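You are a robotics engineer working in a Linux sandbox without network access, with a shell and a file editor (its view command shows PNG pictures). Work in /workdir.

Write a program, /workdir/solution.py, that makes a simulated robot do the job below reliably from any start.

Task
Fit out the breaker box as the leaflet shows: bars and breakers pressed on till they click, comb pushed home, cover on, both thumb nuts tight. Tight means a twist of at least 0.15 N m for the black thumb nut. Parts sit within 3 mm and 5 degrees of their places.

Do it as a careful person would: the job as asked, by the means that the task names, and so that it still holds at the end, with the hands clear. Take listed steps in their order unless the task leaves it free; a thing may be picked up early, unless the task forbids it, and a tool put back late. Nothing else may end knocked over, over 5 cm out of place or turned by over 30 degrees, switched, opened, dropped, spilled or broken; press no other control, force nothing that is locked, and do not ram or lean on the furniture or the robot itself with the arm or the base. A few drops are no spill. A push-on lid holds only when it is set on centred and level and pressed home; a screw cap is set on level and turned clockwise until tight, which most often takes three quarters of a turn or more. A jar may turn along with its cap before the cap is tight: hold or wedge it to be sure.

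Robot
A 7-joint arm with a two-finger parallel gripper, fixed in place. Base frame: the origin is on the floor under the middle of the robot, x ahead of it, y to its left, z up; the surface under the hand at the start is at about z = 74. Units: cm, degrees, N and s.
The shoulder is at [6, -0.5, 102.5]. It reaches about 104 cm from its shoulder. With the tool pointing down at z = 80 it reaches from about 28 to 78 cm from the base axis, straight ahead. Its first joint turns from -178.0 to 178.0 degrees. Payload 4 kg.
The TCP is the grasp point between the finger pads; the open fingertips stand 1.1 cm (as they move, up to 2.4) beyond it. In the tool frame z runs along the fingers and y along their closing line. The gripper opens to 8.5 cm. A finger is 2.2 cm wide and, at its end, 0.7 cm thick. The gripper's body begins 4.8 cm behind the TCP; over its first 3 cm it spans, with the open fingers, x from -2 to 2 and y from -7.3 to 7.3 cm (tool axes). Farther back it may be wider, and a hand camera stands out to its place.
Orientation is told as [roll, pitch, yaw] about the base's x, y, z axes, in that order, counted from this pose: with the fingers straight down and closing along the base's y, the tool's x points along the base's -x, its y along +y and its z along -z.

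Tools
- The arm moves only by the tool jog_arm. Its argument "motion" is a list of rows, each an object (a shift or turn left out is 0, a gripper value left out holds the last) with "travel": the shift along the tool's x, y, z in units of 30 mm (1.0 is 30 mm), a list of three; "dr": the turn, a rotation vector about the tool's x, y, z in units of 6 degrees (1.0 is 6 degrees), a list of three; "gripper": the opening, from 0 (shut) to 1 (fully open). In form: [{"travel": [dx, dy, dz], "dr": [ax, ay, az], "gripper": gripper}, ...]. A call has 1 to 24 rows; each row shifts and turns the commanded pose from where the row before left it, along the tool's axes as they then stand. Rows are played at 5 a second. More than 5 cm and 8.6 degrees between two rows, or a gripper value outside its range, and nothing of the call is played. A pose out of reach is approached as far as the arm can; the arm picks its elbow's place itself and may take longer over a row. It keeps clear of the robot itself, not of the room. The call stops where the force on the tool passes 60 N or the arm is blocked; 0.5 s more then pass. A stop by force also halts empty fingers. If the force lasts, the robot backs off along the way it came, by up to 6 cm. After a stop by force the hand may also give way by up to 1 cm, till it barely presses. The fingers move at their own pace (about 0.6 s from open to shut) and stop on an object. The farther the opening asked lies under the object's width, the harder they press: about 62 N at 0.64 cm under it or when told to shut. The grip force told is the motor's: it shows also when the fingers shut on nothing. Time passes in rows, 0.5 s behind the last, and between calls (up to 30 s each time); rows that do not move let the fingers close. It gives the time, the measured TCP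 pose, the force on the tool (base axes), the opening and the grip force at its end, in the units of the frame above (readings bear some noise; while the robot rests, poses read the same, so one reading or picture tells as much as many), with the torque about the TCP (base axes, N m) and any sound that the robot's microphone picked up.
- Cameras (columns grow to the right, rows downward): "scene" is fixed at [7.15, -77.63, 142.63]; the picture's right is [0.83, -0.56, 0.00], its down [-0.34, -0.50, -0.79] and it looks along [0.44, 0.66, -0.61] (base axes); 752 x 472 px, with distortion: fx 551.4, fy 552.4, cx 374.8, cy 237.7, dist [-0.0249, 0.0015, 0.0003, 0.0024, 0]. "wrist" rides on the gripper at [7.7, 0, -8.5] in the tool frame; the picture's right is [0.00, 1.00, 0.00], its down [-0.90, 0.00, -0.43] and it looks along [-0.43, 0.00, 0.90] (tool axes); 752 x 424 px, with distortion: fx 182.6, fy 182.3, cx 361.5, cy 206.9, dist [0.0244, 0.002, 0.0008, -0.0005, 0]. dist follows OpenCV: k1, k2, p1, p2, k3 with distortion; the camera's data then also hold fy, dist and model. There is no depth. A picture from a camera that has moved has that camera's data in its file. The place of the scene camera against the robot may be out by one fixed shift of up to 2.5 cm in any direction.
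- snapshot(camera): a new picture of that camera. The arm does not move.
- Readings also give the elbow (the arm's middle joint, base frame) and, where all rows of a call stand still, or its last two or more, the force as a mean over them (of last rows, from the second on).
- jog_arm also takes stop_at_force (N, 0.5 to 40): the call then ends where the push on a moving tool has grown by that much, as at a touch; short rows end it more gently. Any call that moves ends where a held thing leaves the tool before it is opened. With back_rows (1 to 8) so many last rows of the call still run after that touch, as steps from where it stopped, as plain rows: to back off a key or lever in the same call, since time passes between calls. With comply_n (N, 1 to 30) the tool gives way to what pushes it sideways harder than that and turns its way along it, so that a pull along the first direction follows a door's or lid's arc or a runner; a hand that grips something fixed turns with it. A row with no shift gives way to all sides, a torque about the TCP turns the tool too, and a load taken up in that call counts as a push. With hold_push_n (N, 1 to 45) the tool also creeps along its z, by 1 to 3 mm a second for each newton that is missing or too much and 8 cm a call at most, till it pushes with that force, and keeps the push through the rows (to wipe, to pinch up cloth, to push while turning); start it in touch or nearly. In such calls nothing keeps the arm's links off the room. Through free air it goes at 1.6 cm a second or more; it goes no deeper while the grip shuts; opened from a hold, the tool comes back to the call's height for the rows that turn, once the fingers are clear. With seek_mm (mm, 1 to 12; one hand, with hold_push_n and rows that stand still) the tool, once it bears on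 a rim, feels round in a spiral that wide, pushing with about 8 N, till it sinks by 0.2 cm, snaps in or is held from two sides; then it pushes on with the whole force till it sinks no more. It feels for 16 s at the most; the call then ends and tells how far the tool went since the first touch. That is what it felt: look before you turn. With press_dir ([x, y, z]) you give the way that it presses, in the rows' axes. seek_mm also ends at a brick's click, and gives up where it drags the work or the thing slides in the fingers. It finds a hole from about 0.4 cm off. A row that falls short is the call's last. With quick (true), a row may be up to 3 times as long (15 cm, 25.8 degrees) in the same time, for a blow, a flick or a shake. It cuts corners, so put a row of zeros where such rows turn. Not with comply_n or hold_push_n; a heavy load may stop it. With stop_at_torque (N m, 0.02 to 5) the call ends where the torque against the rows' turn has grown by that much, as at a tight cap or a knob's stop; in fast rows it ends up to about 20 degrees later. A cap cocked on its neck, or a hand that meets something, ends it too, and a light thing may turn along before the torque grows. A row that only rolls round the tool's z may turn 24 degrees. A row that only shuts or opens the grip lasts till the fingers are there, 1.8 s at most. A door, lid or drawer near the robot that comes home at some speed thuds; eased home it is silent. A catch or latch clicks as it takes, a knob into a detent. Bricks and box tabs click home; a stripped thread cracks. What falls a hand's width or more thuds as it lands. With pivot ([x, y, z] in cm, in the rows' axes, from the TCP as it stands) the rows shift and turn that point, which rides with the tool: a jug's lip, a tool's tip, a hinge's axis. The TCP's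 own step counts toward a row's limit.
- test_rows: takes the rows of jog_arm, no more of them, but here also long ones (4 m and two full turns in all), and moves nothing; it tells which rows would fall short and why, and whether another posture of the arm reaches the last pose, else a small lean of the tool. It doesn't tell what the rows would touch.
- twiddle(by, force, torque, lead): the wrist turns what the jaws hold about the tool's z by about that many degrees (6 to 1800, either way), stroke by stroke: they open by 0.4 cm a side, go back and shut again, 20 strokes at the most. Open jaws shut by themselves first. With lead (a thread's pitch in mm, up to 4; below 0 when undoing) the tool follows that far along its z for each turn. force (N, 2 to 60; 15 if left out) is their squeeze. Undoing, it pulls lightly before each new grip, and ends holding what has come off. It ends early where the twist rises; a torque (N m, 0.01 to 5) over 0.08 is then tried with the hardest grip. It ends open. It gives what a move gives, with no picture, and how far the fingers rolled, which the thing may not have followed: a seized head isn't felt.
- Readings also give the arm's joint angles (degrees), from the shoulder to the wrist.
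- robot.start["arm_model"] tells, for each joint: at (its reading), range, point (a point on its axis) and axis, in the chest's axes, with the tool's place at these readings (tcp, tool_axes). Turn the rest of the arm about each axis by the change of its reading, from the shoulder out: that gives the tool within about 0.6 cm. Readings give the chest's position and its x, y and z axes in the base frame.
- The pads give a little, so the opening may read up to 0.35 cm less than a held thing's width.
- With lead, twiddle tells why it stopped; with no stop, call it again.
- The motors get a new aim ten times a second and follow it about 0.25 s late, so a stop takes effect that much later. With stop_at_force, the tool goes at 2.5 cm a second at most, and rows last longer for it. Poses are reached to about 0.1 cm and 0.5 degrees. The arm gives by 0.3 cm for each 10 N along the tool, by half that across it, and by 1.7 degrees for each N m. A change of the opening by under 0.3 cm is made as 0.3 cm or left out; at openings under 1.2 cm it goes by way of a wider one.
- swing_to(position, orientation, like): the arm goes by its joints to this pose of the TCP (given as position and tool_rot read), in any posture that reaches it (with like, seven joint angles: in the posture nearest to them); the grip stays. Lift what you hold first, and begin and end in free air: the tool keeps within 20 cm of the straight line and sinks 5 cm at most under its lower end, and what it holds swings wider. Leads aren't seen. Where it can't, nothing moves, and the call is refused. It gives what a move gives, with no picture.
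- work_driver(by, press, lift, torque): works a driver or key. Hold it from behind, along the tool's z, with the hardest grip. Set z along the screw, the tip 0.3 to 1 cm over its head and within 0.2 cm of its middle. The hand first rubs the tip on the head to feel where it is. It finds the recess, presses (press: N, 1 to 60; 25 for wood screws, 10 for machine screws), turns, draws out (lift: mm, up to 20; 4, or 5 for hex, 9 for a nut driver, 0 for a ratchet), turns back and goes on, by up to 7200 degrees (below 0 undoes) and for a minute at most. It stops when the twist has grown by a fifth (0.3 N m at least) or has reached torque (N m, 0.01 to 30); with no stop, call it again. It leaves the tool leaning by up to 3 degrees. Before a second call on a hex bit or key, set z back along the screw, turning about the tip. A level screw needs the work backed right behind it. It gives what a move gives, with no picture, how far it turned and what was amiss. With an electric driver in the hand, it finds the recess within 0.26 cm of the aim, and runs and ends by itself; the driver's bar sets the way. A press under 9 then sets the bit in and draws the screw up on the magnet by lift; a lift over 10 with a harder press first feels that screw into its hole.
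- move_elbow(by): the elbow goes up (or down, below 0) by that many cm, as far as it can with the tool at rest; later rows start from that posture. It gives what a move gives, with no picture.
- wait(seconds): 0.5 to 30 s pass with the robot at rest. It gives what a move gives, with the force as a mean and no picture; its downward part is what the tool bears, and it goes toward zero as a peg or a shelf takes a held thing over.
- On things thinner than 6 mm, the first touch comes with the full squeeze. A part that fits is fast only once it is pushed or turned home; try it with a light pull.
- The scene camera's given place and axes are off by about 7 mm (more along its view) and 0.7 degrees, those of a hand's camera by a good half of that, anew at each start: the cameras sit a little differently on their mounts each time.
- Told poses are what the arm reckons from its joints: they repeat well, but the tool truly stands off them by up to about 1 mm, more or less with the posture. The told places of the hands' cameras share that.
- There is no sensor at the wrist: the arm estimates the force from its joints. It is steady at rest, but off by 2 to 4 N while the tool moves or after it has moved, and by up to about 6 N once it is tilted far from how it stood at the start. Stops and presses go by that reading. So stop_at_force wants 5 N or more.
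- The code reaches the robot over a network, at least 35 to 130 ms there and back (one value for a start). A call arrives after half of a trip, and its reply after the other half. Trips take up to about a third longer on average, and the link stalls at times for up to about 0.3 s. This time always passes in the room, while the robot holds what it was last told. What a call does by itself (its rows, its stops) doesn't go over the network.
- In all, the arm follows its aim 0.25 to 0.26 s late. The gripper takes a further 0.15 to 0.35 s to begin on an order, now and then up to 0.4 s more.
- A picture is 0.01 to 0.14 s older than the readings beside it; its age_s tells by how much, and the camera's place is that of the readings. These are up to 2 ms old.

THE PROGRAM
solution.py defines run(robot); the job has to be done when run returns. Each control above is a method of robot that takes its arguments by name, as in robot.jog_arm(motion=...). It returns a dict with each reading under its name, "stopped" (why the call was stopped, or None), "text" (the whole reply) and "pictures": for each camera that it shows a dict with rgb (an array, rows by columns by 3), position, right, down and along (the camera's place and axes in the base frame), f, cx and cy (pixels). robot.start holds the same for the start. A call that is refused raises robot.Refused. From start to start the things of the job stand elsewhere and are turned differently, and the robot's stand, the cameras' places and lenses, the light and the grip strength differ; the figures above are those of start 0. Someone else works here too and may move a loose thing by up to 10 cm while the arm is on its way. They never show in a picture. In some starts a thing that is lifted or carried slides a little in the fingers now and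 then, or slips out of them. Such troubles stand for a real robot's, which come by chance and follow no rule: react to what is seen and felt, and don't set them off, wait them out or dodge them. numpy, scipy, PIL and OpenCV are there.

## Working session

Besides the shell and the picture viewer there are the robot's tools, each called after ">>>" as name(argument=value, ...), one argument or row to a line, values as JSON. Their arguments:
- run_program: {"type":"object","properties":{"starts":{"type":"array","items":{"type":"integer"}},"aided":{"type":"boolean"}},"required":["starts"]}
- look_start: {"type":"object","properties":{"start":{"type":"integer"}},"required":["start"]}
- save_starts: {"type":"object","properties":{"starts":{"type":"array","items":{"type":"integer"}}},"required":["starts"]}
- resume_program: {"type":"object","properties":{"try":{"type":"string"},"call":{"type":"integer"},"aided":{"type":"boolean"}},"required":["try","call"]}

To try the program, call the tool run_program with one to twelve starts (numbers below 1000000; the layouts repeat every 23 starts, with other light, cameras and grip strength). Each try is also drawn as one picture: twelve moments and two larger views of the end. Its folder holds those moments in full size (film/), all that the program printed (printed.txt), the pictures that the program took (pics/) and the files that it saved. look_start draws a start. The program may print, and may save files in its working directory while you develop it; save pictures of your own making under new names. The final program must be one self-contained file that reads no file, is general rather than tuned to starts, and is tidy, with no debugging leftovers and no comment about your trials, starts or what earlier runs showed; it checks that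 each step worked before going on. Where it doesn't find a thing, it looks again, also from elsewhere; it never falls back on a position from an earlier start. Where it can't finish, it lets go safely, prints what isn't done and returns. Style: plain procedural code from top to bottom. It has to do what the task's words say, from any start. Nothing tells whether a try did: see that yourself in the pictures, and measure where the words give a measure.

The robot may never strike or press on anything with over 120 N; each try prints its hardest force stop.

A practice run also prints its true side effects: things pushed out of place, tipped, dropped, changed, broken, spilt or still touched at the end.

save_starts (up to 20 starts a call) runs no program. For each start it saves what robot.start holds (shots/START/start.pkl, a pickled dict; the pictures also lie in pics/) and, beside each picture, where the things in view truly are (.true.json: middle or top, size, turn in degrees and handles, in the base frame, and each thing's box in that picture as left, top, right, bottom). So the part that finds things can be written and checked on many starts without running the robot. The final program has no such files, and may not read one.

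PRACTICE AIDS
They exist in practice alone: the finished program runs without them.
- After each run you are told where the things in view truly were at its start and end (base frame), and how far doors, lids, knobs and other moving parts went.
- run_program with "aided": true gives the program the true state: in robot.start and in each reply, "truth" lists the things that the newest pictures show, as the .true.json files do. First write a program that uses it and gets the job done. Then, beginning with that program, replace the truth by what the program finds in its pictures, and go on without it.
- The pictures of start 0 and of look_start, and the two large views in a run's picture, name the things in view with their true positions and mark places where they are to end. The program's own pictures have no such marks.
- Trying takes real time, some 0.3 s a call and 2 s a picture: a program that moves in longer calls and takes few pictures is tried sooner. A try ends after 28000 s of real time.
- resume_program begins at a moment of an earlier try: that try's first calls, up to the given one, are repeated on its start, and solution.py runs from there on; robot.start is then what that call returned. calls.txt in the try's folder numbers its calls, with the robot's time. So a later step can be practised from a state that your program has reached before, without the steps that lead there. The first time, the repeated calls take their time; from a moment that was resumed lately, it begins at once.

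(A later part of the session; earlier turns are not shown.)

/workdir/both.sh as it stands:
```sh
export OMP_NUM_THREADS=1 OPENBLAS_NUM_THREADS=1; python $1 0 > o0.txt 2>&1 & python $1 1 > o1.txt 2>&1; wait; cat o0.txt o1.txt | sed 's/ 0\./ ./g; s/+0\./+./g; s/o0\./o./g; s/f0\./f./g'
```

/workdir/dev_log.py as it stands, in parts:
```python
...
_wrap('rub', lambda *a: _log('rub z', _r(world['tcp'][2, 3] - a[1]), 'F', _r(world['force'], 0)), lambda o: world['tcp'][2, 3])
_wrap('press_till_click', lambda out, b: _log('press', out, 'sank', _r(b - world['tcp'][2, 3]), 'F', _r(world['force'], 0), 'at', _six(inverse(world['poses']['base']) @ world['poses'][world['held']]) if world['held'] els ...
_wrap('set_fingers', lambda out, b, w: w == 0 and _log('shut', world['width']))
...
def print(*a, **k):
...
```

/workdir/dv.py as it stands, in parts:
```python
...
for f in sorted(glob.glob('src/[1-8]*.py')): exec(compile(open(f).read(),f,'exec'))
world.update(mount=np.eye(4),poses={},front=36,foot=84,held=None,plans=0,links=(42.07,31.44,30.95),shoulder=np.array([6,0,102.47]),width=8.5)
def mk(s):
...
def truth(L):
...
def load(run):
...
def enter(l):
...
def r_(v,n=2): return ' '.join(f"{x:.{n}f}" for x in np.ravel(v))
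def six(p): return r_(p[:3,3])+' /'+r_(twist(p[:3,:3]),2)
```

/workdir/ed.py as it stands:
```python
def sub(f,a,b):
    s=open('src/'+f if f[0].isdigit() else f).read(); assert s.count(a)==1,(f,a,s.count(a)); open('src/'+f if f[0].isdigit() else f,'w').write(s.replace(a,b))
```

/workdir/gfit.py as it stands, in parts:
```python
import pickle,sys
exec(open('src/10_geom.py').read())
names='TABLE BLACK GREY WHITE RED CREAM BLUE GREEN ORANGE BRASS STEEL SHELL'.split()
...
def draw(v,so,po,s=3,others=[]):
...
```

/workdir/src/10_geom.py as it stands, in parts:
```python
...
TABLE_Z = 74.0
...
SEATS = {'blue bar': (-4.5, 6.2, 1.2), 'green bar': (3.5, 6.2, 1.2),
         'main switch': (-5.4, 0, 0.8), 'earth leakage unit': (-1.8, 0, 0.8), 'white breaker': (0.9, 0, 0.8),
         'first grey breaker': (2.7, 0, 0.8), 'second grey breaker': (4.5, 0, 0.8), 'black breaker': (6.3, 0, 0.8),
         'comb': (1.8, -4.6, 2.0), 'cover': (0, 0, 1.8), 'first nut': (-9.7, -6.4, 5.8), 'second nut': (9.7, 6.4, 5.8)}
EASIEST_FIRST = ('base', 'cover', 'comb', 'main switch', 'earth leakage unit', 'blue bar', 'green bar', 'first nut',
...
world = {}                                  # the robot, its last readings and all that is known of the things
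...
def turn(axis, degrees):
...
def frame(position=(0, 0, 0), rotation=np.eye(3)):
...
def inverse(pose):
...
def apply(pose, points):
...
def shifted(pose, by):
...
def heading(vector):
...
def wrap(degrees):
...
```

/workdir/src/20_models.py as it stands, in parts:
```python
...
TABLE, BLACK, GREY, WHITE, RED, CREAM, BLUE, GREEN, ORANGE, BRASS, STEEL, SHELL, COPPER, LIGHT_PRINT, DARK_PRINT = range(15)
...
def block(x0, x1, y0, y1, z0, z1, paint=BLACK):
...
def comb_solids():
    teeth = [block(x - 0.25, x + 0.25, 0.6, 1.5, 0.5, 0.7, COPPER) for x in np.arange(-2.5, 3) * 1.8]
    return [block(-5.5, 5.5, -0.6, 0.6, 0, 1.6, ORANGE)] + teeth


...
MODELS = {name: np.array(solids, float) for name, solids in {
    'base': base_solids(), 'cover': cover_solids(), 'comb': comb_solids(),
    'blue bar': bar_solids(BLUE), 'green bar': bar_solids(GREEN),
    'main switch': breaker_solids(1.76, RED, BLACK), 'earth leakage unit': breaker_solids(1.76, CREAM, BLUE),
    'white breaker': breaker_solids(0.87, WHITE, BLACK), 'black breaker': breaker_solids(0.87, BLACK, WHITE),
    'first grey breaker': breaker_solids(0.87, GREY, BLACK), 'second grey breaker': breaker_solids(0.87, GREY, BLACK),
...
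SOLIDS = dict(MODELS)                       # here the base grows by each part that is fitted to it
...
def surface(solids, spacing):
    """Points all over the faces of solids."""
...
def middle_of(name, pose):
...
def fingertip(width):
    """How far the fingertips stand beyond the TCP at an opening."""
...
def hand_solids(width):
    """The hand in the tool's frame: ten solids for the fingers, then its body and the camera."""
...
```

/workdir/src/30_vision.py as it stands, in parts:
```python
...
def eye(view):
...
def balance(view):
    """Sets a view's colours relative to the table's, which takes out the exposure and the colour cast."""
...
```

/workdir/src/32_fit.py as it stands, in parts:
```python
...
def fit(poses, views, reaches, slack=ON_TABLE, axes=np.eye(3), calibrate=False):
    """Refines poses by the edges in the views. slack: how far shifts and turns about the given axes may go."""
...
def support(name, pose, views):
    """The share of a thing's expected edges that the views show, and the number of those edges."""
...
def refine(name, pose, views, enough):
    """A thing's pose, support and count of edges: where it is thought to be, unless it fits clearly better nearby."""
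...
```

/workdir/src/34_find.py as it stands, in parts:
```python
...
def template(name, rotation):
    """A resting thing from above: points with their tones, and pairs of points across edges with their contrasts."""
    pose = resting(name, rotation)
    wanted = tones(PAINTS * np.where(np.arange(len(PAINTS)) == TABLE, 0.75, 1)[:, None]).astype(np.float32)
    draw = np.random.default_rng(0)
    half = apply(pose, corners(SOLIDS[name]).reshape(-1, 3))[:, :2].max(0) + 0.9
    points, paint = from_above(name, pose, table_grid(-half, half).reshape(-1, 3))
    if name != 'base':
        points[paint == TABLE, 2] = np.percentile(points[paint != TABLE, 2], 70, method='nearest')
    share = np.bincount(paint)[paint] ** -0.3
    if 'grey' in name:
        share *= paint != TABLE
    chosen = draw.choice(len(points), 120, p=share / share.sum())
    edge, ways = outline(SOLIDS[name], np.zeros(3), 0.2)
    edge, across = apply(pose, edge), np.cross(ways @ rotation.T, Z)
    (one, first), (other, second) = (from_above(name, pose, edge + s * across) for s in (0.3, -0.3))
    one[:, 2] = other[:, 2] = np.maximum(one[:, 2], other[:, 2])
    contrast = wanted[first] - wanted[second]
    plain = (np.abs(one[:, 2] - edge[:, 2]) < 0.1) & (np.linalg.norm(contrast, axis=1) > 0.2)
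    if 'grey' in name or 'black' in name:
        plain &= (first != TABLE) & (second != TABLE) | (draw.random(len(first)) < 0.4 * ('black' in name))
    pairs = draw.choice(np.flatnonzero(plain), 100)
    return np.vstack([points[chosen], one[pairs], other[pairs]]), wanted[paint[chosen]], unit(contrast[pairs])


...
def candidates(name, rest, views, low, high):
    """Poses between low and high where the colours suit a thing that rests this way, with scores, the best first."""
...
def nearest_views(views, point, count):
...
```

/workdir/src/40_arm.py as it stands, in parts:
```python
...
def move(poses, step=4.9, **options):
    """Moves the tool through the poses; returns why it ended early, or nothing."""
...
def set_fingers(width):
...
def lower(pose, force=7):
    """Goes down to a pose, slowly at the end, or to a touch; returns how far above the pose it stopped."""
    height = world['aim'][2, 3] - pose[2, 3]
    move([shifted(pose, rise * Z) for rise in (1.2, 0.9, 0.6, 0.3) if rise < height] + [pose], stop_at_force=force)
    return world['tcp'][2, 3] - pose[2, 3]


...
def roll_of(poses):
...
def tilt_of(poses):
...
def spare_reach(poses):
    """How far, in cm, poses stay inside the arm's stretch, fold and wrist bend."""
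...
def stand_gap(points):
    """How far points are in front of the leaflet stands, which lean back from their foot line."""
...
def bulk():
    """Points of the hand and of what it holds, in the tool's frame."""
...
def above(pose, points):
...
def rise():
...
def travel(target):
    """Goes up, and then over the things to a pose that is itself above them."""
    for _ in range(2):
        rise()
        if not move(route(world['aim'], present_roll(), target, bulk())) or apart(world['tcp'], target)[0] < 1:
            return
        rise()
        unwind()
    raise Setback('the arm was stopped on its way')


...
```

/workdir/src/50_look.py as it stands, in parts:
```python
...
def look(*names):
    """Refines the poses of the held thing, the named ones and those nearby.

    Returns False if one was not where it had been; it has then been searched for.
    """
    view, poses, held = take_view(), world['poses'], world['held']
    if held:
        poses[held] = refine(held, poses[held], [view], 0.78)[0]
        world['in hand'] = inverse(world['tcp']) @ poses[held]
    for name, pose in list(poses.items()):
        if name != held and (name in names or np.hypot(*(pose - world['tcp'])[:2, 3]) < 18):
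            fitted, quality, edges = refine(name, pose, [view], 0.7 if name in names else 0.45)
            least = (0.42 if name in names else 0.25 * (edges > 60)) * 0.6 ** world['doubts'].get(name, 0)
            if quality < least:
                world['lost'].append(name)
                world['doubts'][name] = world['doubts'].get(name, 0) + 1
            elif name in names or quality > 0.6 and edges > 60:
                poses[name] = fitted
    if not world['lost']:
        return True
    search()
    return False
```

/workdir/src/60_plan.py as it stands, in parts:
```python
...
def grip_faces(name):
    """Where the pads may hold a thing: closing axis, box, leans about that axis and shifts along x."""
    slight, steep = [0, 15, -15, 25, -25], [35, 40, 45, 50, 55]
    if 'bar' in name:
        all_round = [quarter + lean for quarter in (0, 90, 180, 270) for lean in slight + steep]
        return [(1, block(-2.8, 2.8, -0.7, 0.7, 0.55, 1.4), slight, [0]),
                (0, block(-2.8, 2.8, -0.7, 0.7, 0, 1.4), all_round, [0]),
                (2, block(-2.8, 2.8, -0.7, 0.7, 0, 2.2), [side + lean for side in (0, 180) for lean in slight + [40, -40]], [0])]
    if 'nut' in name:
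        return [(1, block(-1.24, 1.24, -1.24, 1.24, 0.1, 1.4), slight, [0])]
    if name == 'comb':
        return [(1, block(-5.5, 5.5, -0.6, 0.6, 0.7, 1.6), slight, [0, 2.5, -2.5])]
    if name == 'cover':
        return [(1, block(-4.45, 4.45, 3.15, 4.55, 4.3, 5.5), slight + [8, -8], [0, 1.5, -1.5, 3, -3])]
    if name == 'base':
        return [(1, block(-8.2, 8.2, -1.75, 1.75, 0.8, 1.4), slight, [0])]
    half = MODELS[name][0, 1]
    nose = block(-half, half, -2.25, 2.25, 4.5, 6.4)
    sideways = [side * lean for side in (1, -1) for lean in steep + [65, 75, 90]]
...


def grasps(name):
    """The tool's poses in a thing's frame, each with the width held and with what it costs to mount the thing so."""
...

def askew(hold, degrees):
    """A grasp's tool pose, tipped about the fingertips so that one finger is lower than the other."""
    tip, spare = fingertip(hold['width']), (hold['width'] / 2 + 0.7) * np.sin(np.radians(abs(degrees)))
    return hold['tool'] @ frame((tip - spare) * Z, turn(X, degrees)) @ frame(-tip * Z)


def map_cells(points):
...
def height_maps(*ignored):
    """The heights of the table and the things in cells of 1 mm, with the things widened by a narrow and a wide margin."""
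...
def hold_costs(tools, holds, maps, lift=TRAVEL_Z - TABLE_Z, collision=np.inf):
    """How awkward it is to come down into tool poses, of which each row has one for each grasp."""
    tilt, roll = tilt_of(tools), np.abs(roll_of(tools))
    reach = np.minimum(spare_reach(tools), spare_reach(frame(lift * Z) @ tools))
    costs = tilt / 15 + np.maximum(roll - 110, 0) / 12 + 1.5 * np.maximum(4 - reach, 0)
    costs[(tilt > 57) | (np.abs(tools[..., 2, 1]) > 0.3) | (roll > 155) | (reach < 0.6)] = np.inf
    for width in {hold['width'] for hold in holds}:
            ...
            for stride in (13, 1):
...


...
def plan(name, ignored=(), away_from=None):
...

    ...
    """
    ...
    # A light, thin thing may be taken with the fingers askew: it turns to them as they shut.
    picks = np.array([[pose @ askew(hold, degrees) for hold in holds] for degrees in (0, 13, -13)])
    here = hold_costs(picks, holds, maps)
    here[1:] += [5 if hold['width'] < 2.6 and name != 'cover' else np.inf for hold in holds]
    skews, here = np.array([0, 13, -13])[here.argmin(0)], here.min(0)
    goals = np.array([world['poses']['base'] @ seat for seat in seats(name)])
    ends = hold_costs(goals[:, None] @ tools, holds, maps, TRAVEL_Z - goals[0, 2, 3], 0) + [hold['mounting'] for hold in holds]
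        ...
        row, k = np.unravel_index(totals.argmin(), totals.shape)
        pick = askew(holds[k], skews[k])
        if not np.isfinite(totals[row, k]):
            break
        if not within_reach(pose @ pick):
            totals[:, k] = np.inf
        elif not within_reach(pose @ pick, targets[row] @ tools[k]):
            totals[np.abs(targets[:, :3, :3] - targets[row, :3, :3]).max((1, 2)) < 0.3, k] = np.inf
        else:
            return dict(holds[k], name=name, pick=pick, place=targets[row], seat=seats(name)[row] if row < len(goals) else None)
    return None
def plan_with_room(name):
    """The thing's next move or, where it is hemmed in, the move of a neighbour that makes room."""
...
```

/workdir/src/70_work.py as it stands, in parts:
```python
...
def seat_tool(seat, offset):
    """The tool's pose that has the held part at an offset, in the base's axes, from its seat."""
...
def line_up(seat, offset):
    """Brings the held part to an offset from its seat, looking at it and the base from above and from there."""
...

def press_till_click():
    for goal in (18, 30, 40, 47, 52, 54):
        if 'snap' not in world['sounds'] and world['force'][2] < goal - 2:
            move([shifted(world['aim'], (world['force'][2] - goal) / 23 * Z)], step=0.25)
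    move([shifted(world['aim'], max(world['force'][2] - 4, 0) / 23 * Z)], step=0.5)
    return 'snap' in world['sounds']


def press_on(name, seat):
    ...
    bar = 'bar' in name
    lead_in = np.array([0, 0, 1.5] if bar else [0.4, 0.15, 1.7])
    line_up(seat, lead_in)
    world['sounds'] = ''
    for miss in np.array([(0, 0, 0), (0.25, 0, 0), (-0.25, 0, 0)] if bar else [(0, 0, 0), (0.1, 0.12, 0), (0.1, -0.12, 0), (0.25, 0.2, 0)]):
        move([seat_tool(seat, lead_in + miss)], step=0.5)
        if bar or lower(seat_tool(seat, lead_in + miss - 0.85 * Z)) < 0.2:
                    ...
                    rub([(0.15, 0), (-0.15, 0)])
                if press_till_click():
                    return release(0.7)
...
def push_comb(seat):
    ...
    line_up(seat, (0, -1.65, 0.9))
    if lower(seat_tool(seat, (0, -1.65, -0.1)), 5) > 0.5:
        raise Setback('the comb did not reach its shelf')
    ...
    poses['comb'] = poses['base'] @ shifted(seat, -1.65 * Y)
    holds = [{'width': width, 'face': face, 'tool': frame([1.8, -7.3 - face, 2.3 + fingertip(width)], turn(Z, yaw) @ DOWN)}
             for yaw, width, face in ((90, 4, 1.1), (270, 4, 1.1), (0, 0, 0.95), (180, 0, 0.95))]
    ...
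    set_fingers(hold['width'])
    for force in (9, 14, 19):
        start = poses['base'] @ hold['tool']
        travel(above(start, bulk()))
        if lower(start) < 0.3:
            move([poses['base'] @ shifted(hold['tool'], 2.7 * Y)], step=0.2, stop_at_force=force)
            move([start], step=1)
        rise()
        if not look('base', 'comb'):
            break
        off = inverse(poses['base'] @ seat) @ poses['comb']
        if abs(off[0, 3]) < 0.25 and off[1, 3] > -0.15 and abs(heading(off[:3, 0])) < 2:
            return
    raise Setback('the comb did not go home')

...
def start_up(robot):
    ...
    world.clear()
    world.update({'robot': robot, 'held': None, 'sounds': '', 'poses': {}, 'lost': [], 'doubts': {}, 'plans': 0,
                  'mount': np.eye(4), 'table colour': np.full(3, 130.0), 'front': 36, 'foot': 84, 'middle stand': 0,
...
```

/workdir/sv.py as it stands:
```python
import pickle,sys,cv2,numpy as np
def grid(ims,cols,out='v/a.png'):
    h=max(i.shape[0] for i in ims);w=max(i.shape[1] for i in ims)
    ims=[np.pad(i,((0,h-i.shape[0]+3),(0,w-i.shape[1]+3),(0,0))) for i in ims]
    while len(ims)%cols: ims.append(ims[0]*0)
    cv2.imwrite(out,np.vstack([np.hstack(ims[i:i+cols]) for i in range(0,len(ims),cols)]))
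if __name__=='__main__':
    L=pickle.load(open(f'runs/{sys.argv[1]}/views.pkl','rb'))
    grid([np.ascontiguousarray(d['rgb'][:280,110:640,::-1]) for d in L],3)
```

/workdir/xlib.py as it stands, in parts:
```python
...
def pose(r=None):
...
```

View /workdir/v/a.png

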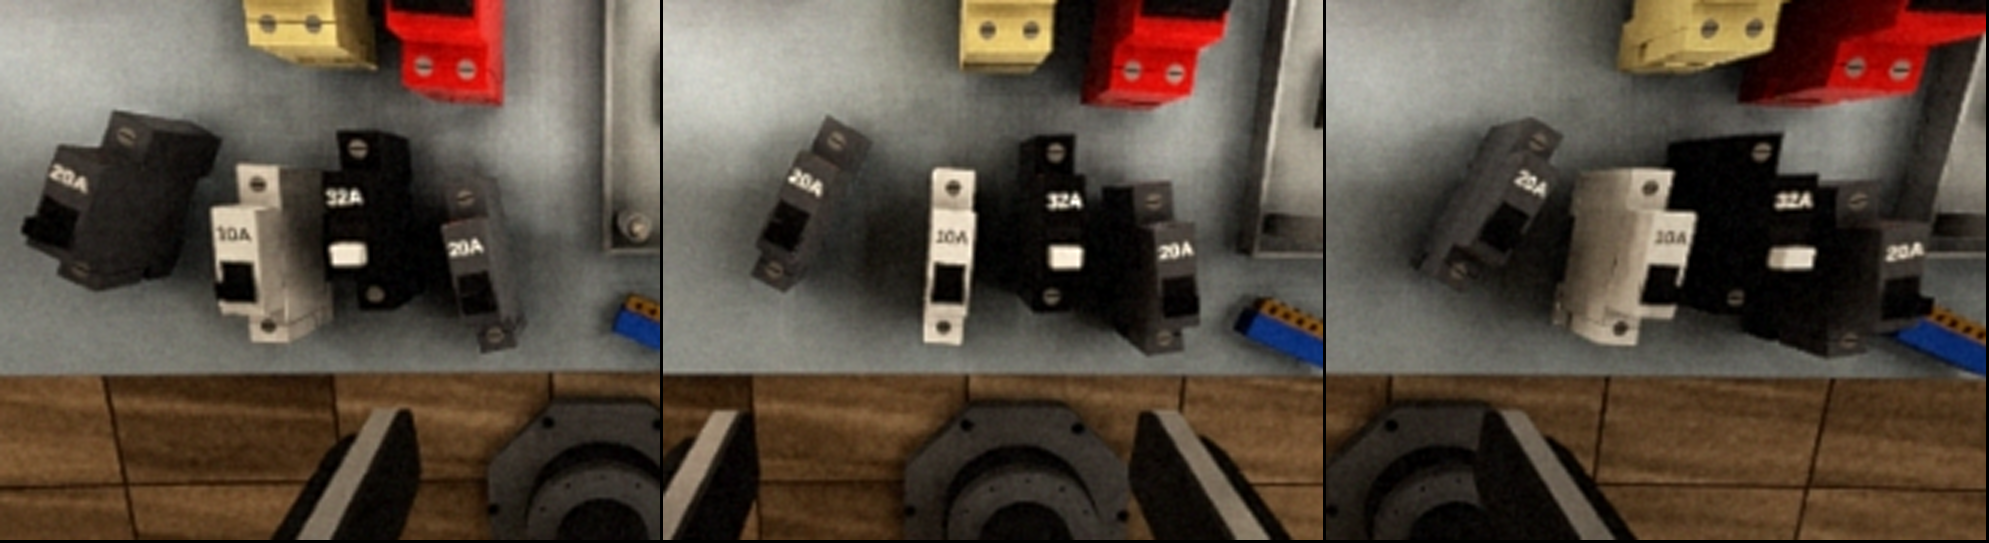

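```bash
cd /workdir; export OMP_NUM_THREADS=1 OPENBLAS_NUM_THREADS=1; cat t.py; python - <<'E'
from ed import sub
sub('10_geom.py',"""         'main switch': (-5.4, 0, 0.8), 'earth leakage unit': (-1.8, 0, 0.8), 'white breaker': (0.9, 0, 0.8),
         'first grey breaker': (2.7, 0, 0.8), 'second grey breaker': (4.5, 0, 0.8), 'black breaker': (6.3, 0, 0.8),
         'comb': (1.8, -4.6, 2.0),""","""         'main switch': (-5.55, 0, 0.8), 'earth leakage unit': (-1.85, 0, 0.8), 'white breaker': (0.925, 0, 0.8),
         'first grey breaker': (2.775, 0, 0.8), 'second grey breaker': (4.625, 0, 0.8), 'black breaker': (6.475, 0, 0.8),
         'comb': (1.85, -4.64, 2.0),""")
sub('20_models.py',"""    teeth = [block(x - 0.25, x + 0.25, 0.6, 1.5, 0.5, 0.7, COPPER) for x in np.arange(-2.5, 3) * 1.8]
    return [block(-5.5, 5.5, -0.6, 0.6, 0, 1.6, ORANGE)] + teeth""","""    teeth = [block(x - 0.3, x + 0.3, 0.64, 1.44, 0.52, 0.55, COPPER) for x in np.arange(-2.5, 3) * 1.85]
    return [block(-5.5, 5.5, -0.64, 0.64, 0, 1.6, ORANGE)] + teeth""")
E
cat > t4.py <<'E'
"""dark breakers on all recorded surveys: score of the true candidate against the best false one"""
from dv import *
import os
if not os.path.exists('sets.pkl'):
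    sets=[]
    for r in sorted(glob.glob('runs/024_start*')):
        L=load(r[5:]); k=next(i for i,l in enumerate(L) if len(l['world']['lost'])>=12); V=[enter(l) for l in L[k:k+7]]; w=L[k+7]['world']
        sets.append(dict(tag=r[5:],V=[{a:b for a,b in v.items() if a!='image'} for v in V],T=truth(L[k:k+7]),w={a:w[a] for a in('poses','mount','front','foot')}))
    pickle.dump(sets,open('sets.pkl','wb'))
sets=pickle.load(open('sets.pkl','rb'))
for s in sets[int(sys.argv[1])::2]:
    world.update(s['w']); world['poses']={n:p for n,p in s['w']['poses'].items() if 'grey' not in n and 'black' not in n}; SOLIDS.update(MODELS); V=s['V']
    for v in V: balance(v)
    out=[]
    for n in ('black breaker','first grey breaker'):
        res=[]
        for score,p in candidates(n,np.eye(3),V,np.array([world['front'],-64]),np.array([world['foot'],64])):
            near=nearest_views(V,p[:3,3],3); p=fit({n:p},near,(5,3,2))[n]; q=support(n,p,near)[0]
            hit=[m for m,t in s['T'].items() if 'breaker' in m and np.hypot(*(p[:2,3]-t['centre'][:2]))<.8 and abs(wrap(2*(heading(p[:3,0])-t['yaw'])))<16]
            res.append((hit[0][0] if hit else '-',score,q))
        out.append(n[0]+': '+' '.join('%s%.2f/%.2f'%max(r,key=lambda x:x[1]+x[2]) for k in 'bfs-' for r in [[x for x in res if x[0]==k]] if r))
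    print(s['tag'][9:],' | '.join(out),flush=True)
E
python t4.py 99; bash both.sh t4.py
```

```text
exec(open('dv.py').read())
for r in sorted(glob.glob('runs/021*/views.pkl'))[int(sys.argv[1])::2]:
    L=pickle.load(open(r,'rb')); old=pickle.load(open(r.replace('views','found'),'rb')); world['mount']=np.eye(4); world.update(front=36,foot=84); V=[mk(s) for s in L[:3]]; T=truth(L); t0=time.time(); world['poses']={}; out=[]
    xe,xw=find_strip(V[:3]); world.update(front=xe,foot=xw); V=[mk(s) for s in L]
    q,world['poses']['base']=find('base',V[:3],np.array([xe,-50]),np.array([xw,50])); ok=calibrate(V[:3],V[3:7]); out.append(f'base {q:.2f} {ok}')
    for n in EASIEST_FIRST[1:]:
        q,p=find(n,V[7:],np.array([xe,-64]),np.array([xw,64])); world['poses'][n]=p
        d=min((apart(p,x) for k,x in old['poses'].items() if k.split()[-1]==n.split()[-1]),key=lambda d:d[0])
        out.append(f"{n[:3]} {q:.2f}"+(f' BAD {d[0]:.1f} {d[1]:.0f}' if d[0]>.35 or (d[1]>4 and 'nut' not in n and not('bar' in n and d[1]>176)) else ''))
    print(r[14:16],round(time.time()-t0),' '.join(out),flush=True)
0 b: b0.67/0.85 s0.46/0.75 -0.37/0.33 | f: f.71/0.71 s0.83/0.80 -0.59/0.26
13 b: b0.54/0.82 s0.37/0.69 -0.39/0.38 | f: f.78/0.77 s0.71/0.74 -0.67/0.24
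16 b: b0.52/0.82 -0.42/0.33 | f: f.79/0.56 s0.81/0.73 -0.62/0.30
20 b: -0.44/0.41 | f: f.65/0.72 s0.70/0.73 -0.66/0.24
3 b: b0.58/0.78 s0.41/0.68 -0.47/0.54 | f: f.75/0.70 s0.77/0.72 -0.70/0.20
6 b: b0.56/0.71 -0.51/0.37 | f: f.77/0.71 s0.82/0.83 -0.63/0.45
1 b: s0.46/0.75 -0.41/0.42 | f: f.73/0.74 s0.78/0.77 -0.58/0.26
14 b: b0.49/0.71 -0.37/0.41 | f: f.68/0.69 s0.76/0.68 -0.62/0.30
19 b: -0.50/0.42 | f: f.76/0.75 s0.78/0.72 -0.69/0.17
21 b: -0.49/0.50 | f: f.71/0.76 s0.71/0.81 -0.67/0.30
5 b: -0.41/0.49 | f: f.76/0.70 s0.67/0.74 -0.61/0.21
7 b: b0.60/0.82 -0.41/0.46 | f: f.77/0.81 s0.78/0.77 -0.66/0.25
```

```bash
cd /workdir; export OMP_NUM_THREADS=1 OPENBLAS_NUM_THREADS=1; python - <<'E'
from ed import sub
sub('34_find.py',"""    if 'grey' in name:
        share *= paint != TABLE""","""    shaded = 'grey' in name or 'black' in name      # these hardly stand out from the shadows round them
    share *= (paint != TABLE) | (not shaded)""")
sub('34_find.py',"""    if 'grey' in name or 'black' in name:
        plain &= (first != TABLE) & (second != TABLE) | (draw.random(len(first)) < 0.4 * ('black' in name))
""","""    plain &= (first != TABLE) & (second != TABLE) | (not shaded)
""")
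E
bash both.sh t4.py
```

```text
0 b: b0.83/0.85 -0.65/0.35 | f: f.71/0.71 s0.83/0.80 -0.58/0.22
13 b: b0.82/0.82 -0.54/0.30 | f: f.77/0.77 s0.70/0.74 -0.68/0.24
16 b: b0.72/0.87 -0.52/0.33 | f: f.79/0.56 s0.80/0.73 -0.56/0.36
20 b: b0.72/0.79 -0.56/0.24 | f: f.67/0.72 s0.70/0.73 -0.64/0.24
3 b: b0.83/0.83 -0.62/0.29 | f: f.75/0.70 s0.76/0.72 -0.68/0.20
6 b: b0.82/0.76 -0.47/0.26 | f: f.77/0.71 s0.81/0.83 -0.64/0.45
1 b: b0.86/0.72 -0.55/0.25 | f: f.75/0.74 s0.77/0.77 -0.57/0.26
14 b: b0.81/0.75 -0.62/0.23 | f: f.68/0.69 s0.75/0.68 -0.60/0.30
19 b: b0.87/0.71 -0.45/0.33 | f: f.75/0.75 s0.78/0.72 -0.58/0.36
21 b: b0.85/0.82 -0.57/0.27 | f: f.69/0.76 s0.70/0.81 -0.66/0.30
5 b: b0.83/0.75 -0.43/0.37 | f: f.76/0.70 s0.64/0.74 -0.62/0.21
7 b: b0.78/0.88 -0.56/0.37 | f: f.78/0.81 s0.78/0.77 -0.60/0.30
```

```bash
cd /workdir; export OMP_NUM_THREADS=1 OPENBLAS_NUM_THREADS=1; python - <<'E'
from ed import sub
sub('34_find.py',"""shaded = 'grey' in name or 'black' in name      # these hardly stand out from the shadows round them""","""shaded = ('grey' in name or 'black' in name) and rotation[2, 2] > 0.9   # hardly stands out from its own shadow""")
E
cat > p1.py <<'E'
from dv import *
import dv
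def restore(run,name):
    S=pickle.load(open(f'runs/{run}/looks.pkl','rb'))['states'][name]; world.update(S[1]); SOLIDS['base']=S[2]
def draw(extra=()):
    m=height_maps()[0]; im=cv2.applyColorMap(np.clip((m-72)*25,0,255).astype(np.uint8),cv2.COLORMAP_VIRIDIS)
    cv2.line(im,(0,int(world['foot']*10)),(1800,int(world['foot']*10)),(255,255,255))
    for pts in extra:
        for a,b in np.column_stack(map_cells(pts)): im[a,b]=(0,0,255)
    cv2.imwrite('v/a.png',im[::-1,::-1][1200-int(world['foot']*10)-50:1200-int(world['front']*10)+50,200:1600])
dv.within_reach=lambda *p: True
if __name__=='__main__':
    restore('024_start13','earth leakage unit'); draw()
    for n,p in world['poses'].items(): print(n,r_(middle_of(n,p),1),r_(p[:3,0],1),'|',r_(p[:3,2],1))
    print(world['front'],world['foot'],world['middle stand'])
    n='earth leakage unit'; H=grasps(n); T=np.array([[world['poses'][n]@h['tool'] for h in H]]); loose=[k for k in world['poses'] if k!=n]
    for maps in (height_maps(n),height_maps(n,*loose)):
        c=hold_costs(T,H,maps,collision=100)[0]
        print([(H[k]['width'],round(tilt_of(T[0,k])),round(roll_of(T[0,k])),round(c[k],1)) for k in np.argsort(c)[:8]])
E
python p1.py; grep short runs/024_start13/log.txt
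```

```text
base 63.5 -3.9 78.0 -0.0 -1.0 -0.0 | 0.0 -0.0 1.0
cover 60.4 -36.1 76.8 0.1 -1.0 -0.0 | -0.0 -0.0 1.0
comb 67.9 42.8 74.8 -0.4 -0.9 -0.0 | -0.0 -0.0 1.0
earth leakage unit 67.7 21.4 75.8 -0.0 -0.0 1.0 | 1.0 0.2 0.0
first nut 51.1 -3.4 74.7 1.0 0.0 -0.0 | 0.0 -0.0 1.0
second nut 68.1 -21.0 74.7 1.0 -0.0 0.0 | -0.0 0.0 1.0
white breaker 55.2 21.3 77.6 -0.1 -1.0 -0.0 | 0.0 -0.0 1.0
black breaker 57.0 18.4 77.6 0.1 -1.0 -0.0 | -0.0 -0.0 1.0
first grey breaker 56.5 12.0 77.6 0.3 -0.9 -0.0 | -0.0 -0.0 1.0
second grey breaker 62.9 29.5 77.6 0.1 -1.0 -0.0 | 0.0 -0.0 1.0
48.550000000000054 73.1500000000001 -3.312018783813812
[(np.float64(4.5), 0, -5, np.float64(215.5)), (np.float64(4.5), 90, -5, np.float64(inf)), (np.float64(4.5), 75, -4, np.float64(inf)), (np.float64(4.5), 90, 175, np.float64(inf)), (np.float64(4.5), 105, -4, np.float64(inf)), (np.float64(4.5), 105, 176, np.float64(inf)), (np.float64(4.5), 65, -4, np.float64(inf)), (np.float64(4.5), 75, 176, np.float64(inf))]
[(np.float64(4.5), 0, -5, np.float64(215.5)), (np.float64(4.5), 90, -5, np.float64(inf)), (np.float64(4.5), 75, -4, np.float64(inf)), (np.float64(4.5), 90, 175, np.float64(inf)), (np.float64(4.5), 105, -4, np.float64(inf)), (np.float64(4.5), 105, 176, np.float64(inf)), (np.float64(4.5), 65, -4, np.float64(inf)), (np.float64(4.5), 75, 176, np.float64(inf))]
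```

View /workdir/v/a.png

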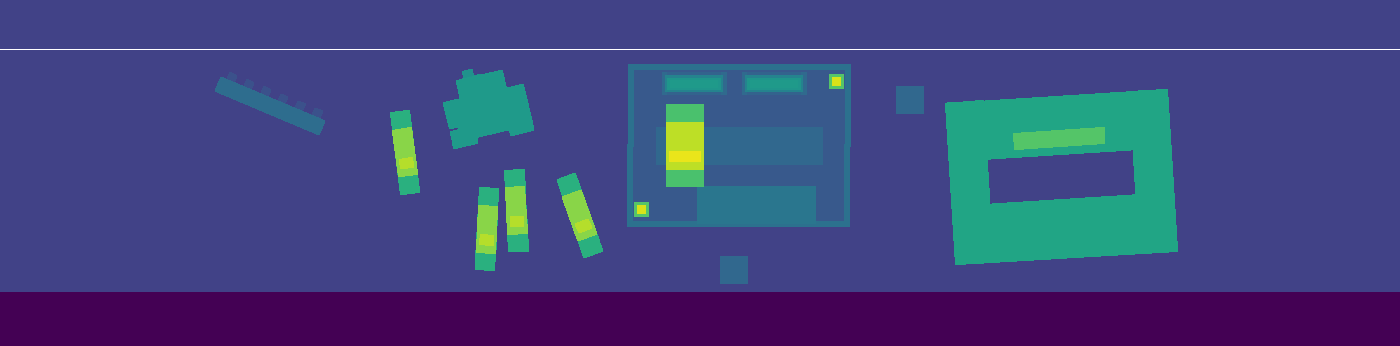

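```bash
cd /workdir; export OMP_NUM_THREADS=1 OPENBLAS_NUM_THREADS=1; python - <<'E'
from dv import *
for s in (0,7,14,16,20,21):
    L=load(f'024_start{s}')
    for i,l in enumerate(L):
        if l['asked']==('base','comb'):
            v=enter(l); P=world['poses']; t0=time.time(); P['comb']=P['base']@frame(SEATS['comb']); b,q,e=refine('base',P['base'],[v],.5); P['base']=b; c,qc,ec=refine('comb',P['comb'],[v],.7)
            t=[t for t in l['truth'] if 'comb' in t['name']][0]; tb=[t for t in l['truth'] if 'base' in t['name']][0]
            print(s,i,f'base {q:.2f} comb {qc:.2f}/{ec}',six(inverse(b@frame(SEATS['comb']))@c),'true',r_(b[:3,:3].T@(np.array(t['centre'])-tb['centre'])-(1.85,-4.24,-1)),'cam',r_(apply(inverse(b),eye(v)),0),round(time.time()-t0))
E
python jt.py 024_start0 443 452
```

```text
0 61 base 0.77 comb 0.94/38 -0.01 -0.03 0.00 /-0.00 0.00 -0.11 true -0.08 0.05 -0.00 cam 2 -1 20 2
7 53 base 0.85 comb 0.79/35 -0.23 0.01 -0.00 /-0.00 -0.00 -0.08 true -0.25 -0.06 0.00 cam 2 -16 20 1
14 72 base 0.74 comb 0.94/36 -0.00 -0.05 0.00 /-0.00 0.00 0.10 true 0.05 0.04 0.00 cam 2 -1 20 2
16 50 base 0.74 comb 0.93/37 -0.20 -0.03 -0.00 /-0.00 0.00 -0.08 true -0.17 -0.07 0.00 cam 2 -1 20 2
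20 58 base 0.85 comb 0.94/36 -0.01 0.00 0.00 /-0.00 0.00 -0.01 true -0.04 0.04 0.00 cam 2 -1 20 2
21 73 base 0.76 comb 0.94/37 -0.19 -0.01 0.00 /-0.00 0.00 -0.07 true -0.16 0.03 -0.00 cam 2 -1 20 2
443 jog_arm 1 895.5 | 1.88 -6.26 5.35 | tilt -2.2 0.3 yaw -179.8 | F 0 -2 1 1.93
444 jog_arm 4 896.9 | 1.88 -6.21 11.76 | tilt -2.2 0.4 yaw -179.7 | F 0 -1 -1 1.96
445 jog_arm 1 898.1 | 1.89 -6.21 11.74 | tilt -2.2 0.3 yaw -179.7 | F 0 -1 -1 4.09
446 jog_arm 13 901.2 | 1.88 -8.37 11.46 | tilt -0.5 -0.1 yaw -89.9 | F -0 0 -0 4.09
447 jog_arm 6 904.9 | 1.74 -8.38 4.49 | tilt -0.5 -0.2 yaw -90.0 | F 0 0 1 4.09
448 jog_arm 14 908.3 | 1.79 -6.30 4.50 | tilt -0.1 -0.3 yaw -90.0 | F -0 -4 1 4.09
449 jog_arm 3 909.4 | 1.76 -8.38 4.51 | tilt 0.2 0.2 yaw -90.0 | F 1 1 -0 4.09
450 jog_arm 4 910.8 | 1.73 -8.43 11.55 | tilt 0.2 0.2 yaw -90.0 | F -0 -1 -1 4.09
451 wait 0 911.9 | 1.75 -8.45 11.46 | tilt 0.2 0.1 yaw -90.0 | F -0 -1 -1 4.09
```

```bash
cd /workdir; export OMP_NUM_THREADS=1 OPENBLAS_NUM_THREADS=1; python - <<'E'
from ed import sub
# planner
sub('60_plan.py',"block(-5.5, 5.5, -0.6, 0.6, 0.7, 1.6), slight","block(-5.5, 5.5, -0.64, 0.64, 0.55, 1.6), slight")
sub('60_plan.py','''def askew(hold, degrees):
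    """A grasp's tool pose, tipped about the fingertips so that one finger is lower than the other."""
    tip, spare = fingertip(hold['width']), (hold['width'] / 2 + 0.7) * np.sin(np.radians(abs(degrees)))
    return hold['tool'] @ frame((tip - spare) * Z, turn(X, degrees)) @ frame(-tip * Z)
''','''def askew(hold, pose, degrees):
    """The grasp of a thing at a pose, picked up with the hand tipped so that one finger is lower than the other."""
    tip = fingertip(hold['width'])
    room = apply(pose @ hold['tool'], [(-1.1, 0, tip), (1.1, 0, tip)])[:, 2].min() - TABLE_Z - 0.1
    tool = hold['tool'] @ frame(min(0, max(room, 0) - (hold['width'] / 2 + 1.3) * np.sin(np.radians(abs(degrees)))) * Z)
    return dict(hold, tool=tool, pick=tool @ frame(tip * Z, turn(X, degrees)) @ frame(-tip * Z))
''')
sub('60_plan.py',"""    costs = tilt / 15 + np.maximum(roll - 110, 0) / 12 + 1.5 * np.maximum(4 - reach, 0)
    costs[(tilt > 57) | (np.abs(tools[..., 2, 1]) > 0.3) | (roll > 155) | (reach < 0.6)] = np.inf""","""    costs = tilt / 15 + np.maximum(roll - 110, 0) / 12 + 15 * (roll > 155) + 1.5 * np.maximum(4 - reach, 0)
    costs[(tilt > 57) | (np.abs(tools[..., 2, 1]) > 0.3) | (reach < 0.6)] = np.inf""")
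sub('60_plan.py',"""    picks = np.array([[pose @ askew(hold, degrees) for hold in holds] for degrees in (0, 13, -13)])
    here = hold_costs(picks, holds, maps)
    here[1:] += [5 if hold['width'] < 2.6 and name != 'cover' else np.inf for hold in holds]
    skews, here = np.array([0, 13, -13])[here.argmin(0)], here.min(0)
""","""    picks = [[askew(hold, pose, degrees) for hold in holds] for degrees in (0, 13, -13)]
    here = hold_costs(pose @ np.array([[hold['pick'] for hold in row] for row in picks]), holds, maps)
    here[1:] += [7 if hold['width'] < 2.6 and name != 'cover' else np.inf for hold in holds]
    for missed in world['missed']:
        here += [[8 * np.allclose(hold['pick'], missed, atol=0.05) for hold in row] for row in picks]
    holds, here = [picks[row][k] for k, row in enumerate(here.argmin(0))], here.min(0)
""")
sub('60_plan.py',"""        pick = askew(holds[k], skews[k])
""","""        pick = pose @ holds[k]['pick']
""")
sub('60_plan.py',"""        if not within_reach(pose @ pick):
            totals[:, k] = np.inf
        elif not within_reach(pose @ pick, targets[row] @ tools[k]):""","""        if not within_reach(pick):
            totals[:, k] = np.inf
        elif not within_reach(pick, targets[row] @ tools[k]):""")
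sub('60_plan.py',"dict(holds[k], name=name, pick=pick, place","dict(holds[k], name=name, place")
# arm
sub('40_arm.py',"""    height = world['aim'][2, 3] - pose[2, 3]
    move([shifted(pose, rise * Z) for rise in (1.2, 0.9, 0.6, 0.3) if rise < height] + [pose], stop_at_force=force)
    return world['tcp'][2, 3] - pose[2, 3]""","""    for _ in range(2):
        height = world['aim'][2, 3] - pose[2, 3]
        move([shifted(pose, rise * Z) for rise in (1.2, 0.9, 0.6, 0.3) if rise < height] + [pose], stop_at_force=force)
        if world['tcp'][2, 3] < pose[2, 3] + 1.3:
            break
    return world['tcp'][2, 3] - pose[2, 3]""")
sub('50_look.py',"fitted, quality, edges = refine(name, pose, [view], 0.7 if name in names else 0.45)","fitted, quality, edges = refine(name, pose, [view], 0.45 if name not in names else 0.55 if name == 'base' else 0.7)")
# work
sub('70_work.py',"""        world['lost'].append(name)
    set_fingers(opening)""","""        world['lost'].append(name)
        world['missed'].append(step['pick'])
    set_fingers(opening)""")
sub('70_work.py',"'doubts': {}, 'plans': 0,","'doubts': {}, 'missed': [], 'plans': 0,")
sub('70_work.py','''def press_till_click():
    for goal in (18, 30, 40, 47, 52, 54):
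        if 'snap' not in world['sounds'] and world['force'][2] < goal - 2:
            move([shifted(world['aim'], (world['force'][2] - goal) / 23 * Z)], step=0.25)
    move([shifted(world['aim'], max(world['force'][2] - 4, 0) / 23 * Z)], step=0.5)
    return 'snap' in world['sounds']
''','''def clicks():
    """How many parts have been heard to click home, less those heard to come out again."""
    return world['sounds'].count('snap') - world['sounds'].count('pop')


def press_till_click(wanted):
    """Presses down by steps; a part that goes down without a click is then slid a little along its seat."""
    for goal in (18, 30, 40, 47, 52, 54):
        if clicks() < wanted and world['force'][2] < goal - 2:
            move([shifted(world['aim'], (world['force'][2] - goal) / 23 * Z)], step=0.25)
    move([shifted(world['aim'], max(world['force'][2] - 4, 0) / 23 * Z)], step=0.5)
    eased = world['aim']
    for slide in (0, -0.15, 0.15):
        if clicks() < wanted:
            move([shifted(eased, slide * world['poses']['base'][:3, 0])], step=0.1)
    return clicks() >= wanted
''')
sub('70_work.py','''    lead_in = np.array([0, 0, 1.5] if bar else [0.4, 0.15, 1.7])
    line_up(seat, lead_in)
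    world['sounds'] = ''
    for miss in np.array([(0, 0, 0), (0.25, 0, 0), (-0.25, 0, 0)] if bar else [(0, 0, 0), (0.1, 0.12, 0), (0.1, -0.12, 0), (0.25, 0.2, 0)]):
''','''    lead_in = np.array([0, 0, 1.5] if bar else [0.35, 0.15, 1.7])
    misses = [(0, 0, 0), (0.25, 0, 0), (-0.25, 0, 0)] if bar else [(0.05, 0, 0), (0.1, 0.12, 0), (0.1, -0.12, 0), (0.25, 0.2, 0)]
    wanted = clicks() + 1
    line_up(seat, lead_in)
    for miss in np.array(misses):
''')
sub('70_work.py',"if press_till_click():","if press_till_click(wanted):")
sub('70_work.py','''    if lower(seat_tool(seat, (0, -1.65, -0.1)), 5) > 0.5:''','''    if lower(seat_tool(seat, (0, -1.65, -0.3)), 5) > 1.1:''')
sub('70_work.py',"frame([1.8, -7.3 - face,","frame([1.85, -7.35 - face,")
sub('70_work.py','''    for force in (9, 14, 19):
        start = poses['base'] @ hold['tool']
        travel(above(start, bulk()))
        if lower(start) < 0.3:
            move([poses['base'] @ shifted(hold['tool'], 2.7 * Y)], step=0.2, stop_at_force=force)
            move([start], step=1)
        rise()
        if not look('base', 'comb'):
            break
        off = inverse(poses['base'] @ seat) @ poses['comb']
        if abs(off[0, 3]) < 0.25 and off[1, 3] > -0.15 and abs(heading(off[:3, 0])) < 2:
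            return
''','''    off = np.eye(4)
    for force, allowed in ((9, 0.16), (12, 0.2), (16, 0.25), (19, 0.3)):
        start = poses['base'] @ hold['tool']
        travel(above(start, bulk()))
        if lower(start) < 0.3:
            move([poses['base'] @ shifted(hold['tool'], 2.7 * Y)], step=0.2, stop_at_force=force)
            front = apply(inverse(poses['base']), world['tcp'][:3, 3])[1] + hold['face']
            poses['comb'] = poses['base'] @ shifted(seat, min(front + 0.64 - seat[1, 3], 0) * Y)
            if abs(off[0, 3]) > 0.1:
                move([shifted(world['aim'], poses['base'][:3, :2] @ way) for way in ((0, 0.1), (-off[0, 3], 0.1))])
            move([shifted(world['aim'], -poses['base'][:3, 1])], step=1)
        rise()
        if not look('base', 'comb'):
            break
        off = inverse(poses['base'] @ seat) @ poses['comb']
        if abs(off[0, 3]) < allowed and off[1, 3] > -allowed and abs(heading(off[:3, 0])) < 2:
            return
''')
E
sed -i "s/_wrap('press_till_click', lambda out, b: /_wrap('press_till_click', lambda out, b, w: /; s/world\['held'\] else ''), lambda: world\['tcp'\]\[2, 3\])/world['held'] else ''), lambda w: world['tcp'][2, 3])/" dev_log.py; grep -n press_till dev_log.py | cut -c1-60,250-; sed -i 's/world.update(mount=np.eye(4),poses={}/world.update(missed=[],mount=np.eye(4),poses={}/' dv.py; cat build.py; cat >> p1.py <<'E'
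    within_reach=dv.within_reach; import dv as d; d.within_reach=lambda *p:True; m=plan_with_room(n); print(m['name'],roll_of(world['poses'][m['name']]@m['pick']))
E
python p1.py | tail -1
```

```text
54:_wrap('press_till_click', lambda out, b, w: _log('press','tcp'][2, 3])
"""build.py [final] [until=NAME] [resume=RUN:NAME]"""
import sys,glob,pickle,base64,zlib
a=dict((x.split('=')+[''])[:2] for x in sys.argv[1:])
s=''.join(open(f).read() for f in sorted(glob.glob('src/*.py')))
if 'final' not in a:
    s+=open('dev_log.py').read()+f"_UNTIL = {a.get('until')!r}\n_RESUME = None\n"
    if 'resume' in a:
        r,n=a['resume'].split(':'); st=pickle.load(open(f'runs/{r}/looks.pkl','rb'))['states'][n]; print('resume at call',st[0])
        s+=f"import base64 as _b, zlib as _z\n_RESUME = _pk.loads(_z.decompress(_b.b64decode({base64.b64encode(zlib.compress(pickle.dumps(st)))!r})))\n"
open('solution.py','w').write(s); compile(s,'solution.py','exec')
[(np.float64(4.5), 0, 175, np.float64(124.4)), (np.float64(4.5), 0, -5, np.float64(215.5)), (np.float64(4.5), 90, -5, np.float64(inf)), (np.float64(4.5), 90, 175, np.float64(inf)), (np.float64(4.5), 105, -4, np.float64(inf)), (np.float64(4.5), 105, 176, np.float64(inf)), (np.float64(4.5), 75, -4, np.float64(inf)), (np.float64(4.5), 75, 176, np.float64(inf))]Traceback (most recent call last):
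  File "/workdir/p1.py", line 20, in <module>
    within_reach=dv.within_reach; import dv as d; d.within_reach=lambda *p:True; m=plan_with_room(n); print(m['name'],roll_of(world['poses'][m['name']]@m['pick']))
                                                                                   ~~~~~~~~~~~~~~^^^
  File "src/60_plan.py", line 176, in plan_with_room
    raise Stuck('no way to take the ' + name)
dv.Stuck: no way to take the earth leakage unit
```

```bash
cd /workdir; export OMP_NUM_THREADS=1 OPENBLAS_NUM_THREADS=1; python - <<'E'
from p1 import *
restore('024_start13','earth leakage unit'); n='earth leakage unit'; H=grasps(n); T=np.array([world['poses'][n]@h['tool'] for h in H]); maps=height_maps(n)
for k in np.flatnonzero(tilt_of(T)<5):
    t=T[k]; s=hand_solids(5.7); print(r_(t[:3,3]),roll_of(t),spare_reach(t))
    for i,q in enumerate(s):
        p=apply(t,surface(q[None],.5)); print('  ',i,'%.2f %.2f'%((p[:,2]-maps[1][map_cells(p)]).min(),stand_gap(p).min()),end='')
    print()
E
ls runs/024_start13 runs/024_start13/film | head -30
```

```text
69.93 21.90 76.36 -4.565493185834043 6.073894827825484
   0 0.44 3.11   1 1.09 3.31   2 4.34 3.99   3 4.94 4.21   4 5.84 3.90   5 0.44 1.69   6 1.09 1.80   7 4.34 2.26   8 4.94 2.23   9 5.84 1.91   10 8.36 2.60   11 9.96 2.11   12 10.26 -3.78   13 16.36 -1.45   14 10.86 9.94
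69.93 21.90 76.36 175.43450681416596 6.073894827825484
   0 0.44 1.69   1 1.09 1.80   2 4.34 2.26   3 4.94 2.23   4 5.84 1.91   5 0.44 3.11   6 1.09 3.31   7 4.34 3.99   8 4.94 4.21   9 5.84 3.90   10 8.36 2.60   11 9.96 2.11   12 5.76 9.87   13 16.36 6.15   14 10.86 0.09
runs/024_start13:
calls.txt
film
film.png
joints.txt
log.txt
looks.pkl
pics
printed.txt
solution.py

runs/024_start13/film:
00_0s.png
01_27s.png
02_54s.png
03_83s.png
04_101s.png
05_128s.png
06_153s.png
07_190s.png
08_223s.png
09_264s.png
10_337s.png
11_384s.png
```

View /workdir/runs/024_start13/film/10_337s.png

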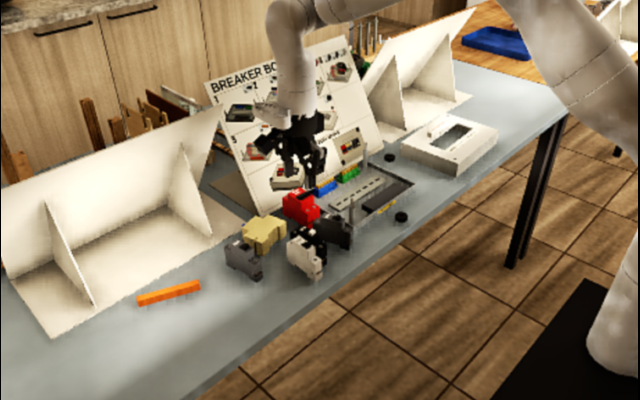

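```bash
cd /workdir; python - <<'E'
import json,glob
for s in (13,0,20):
  seen=set()
  for x in glob.glob(f'shots/{s}/pics/*.true.json'):
    d=json.load(open(x))
    for t in (d if isinstance(d,list) else d.get('things',d)):
        if ('leaf' in t['name'] or 'base' in t['name']) and tuple(t['centre']) not in seen: seen.add(tuple(t['centre'])); print(s,{k:v for k,v in t.items() if k not in('box',)})
E
```

```text
13 {'name': 'breaker box base', 'centre': [63.5, -4.0, 77.8], 'size': [22.0, 16.0, 7.6], 'yaw': -90.0, 'tilt': 0, 'foot_top_z': [74.0, 81.5]}
13 {'name': 'leaflet', 'centre': [82.4, -4.0, 87.3], 'size': [42.0, 19.3, 26.5], 'yaw': -90.0, 'tilt': 0, 'foot_top_z': [74.0, 100.5]}
0 {'name': 'breaker box base', 'centre': [57.6, -17.8, 77.8], 'size': [22.0, 16.0, 7.6], 'yaw': -94.0, 'tilt': 0, 'foot_top_z': [74.0, 81.5]}
0 {'name': 'leaflet', 'centre': [77.6, 31.0, 87.3], 'size': [42.0, 19.3, 26.5], 'yaw': 90.0, 'tilt': 0, 'foot_top_z': [74.0, 100.5]}
20 {'name': 'breaker box base', 'centre': [73.5, -14.0, 77.8], 'size': [22.0, 16.0, 7.6], 'yaw': -90.0, 'tilt': 0, 'foot_top_z': [74.0, 81.5]}
```

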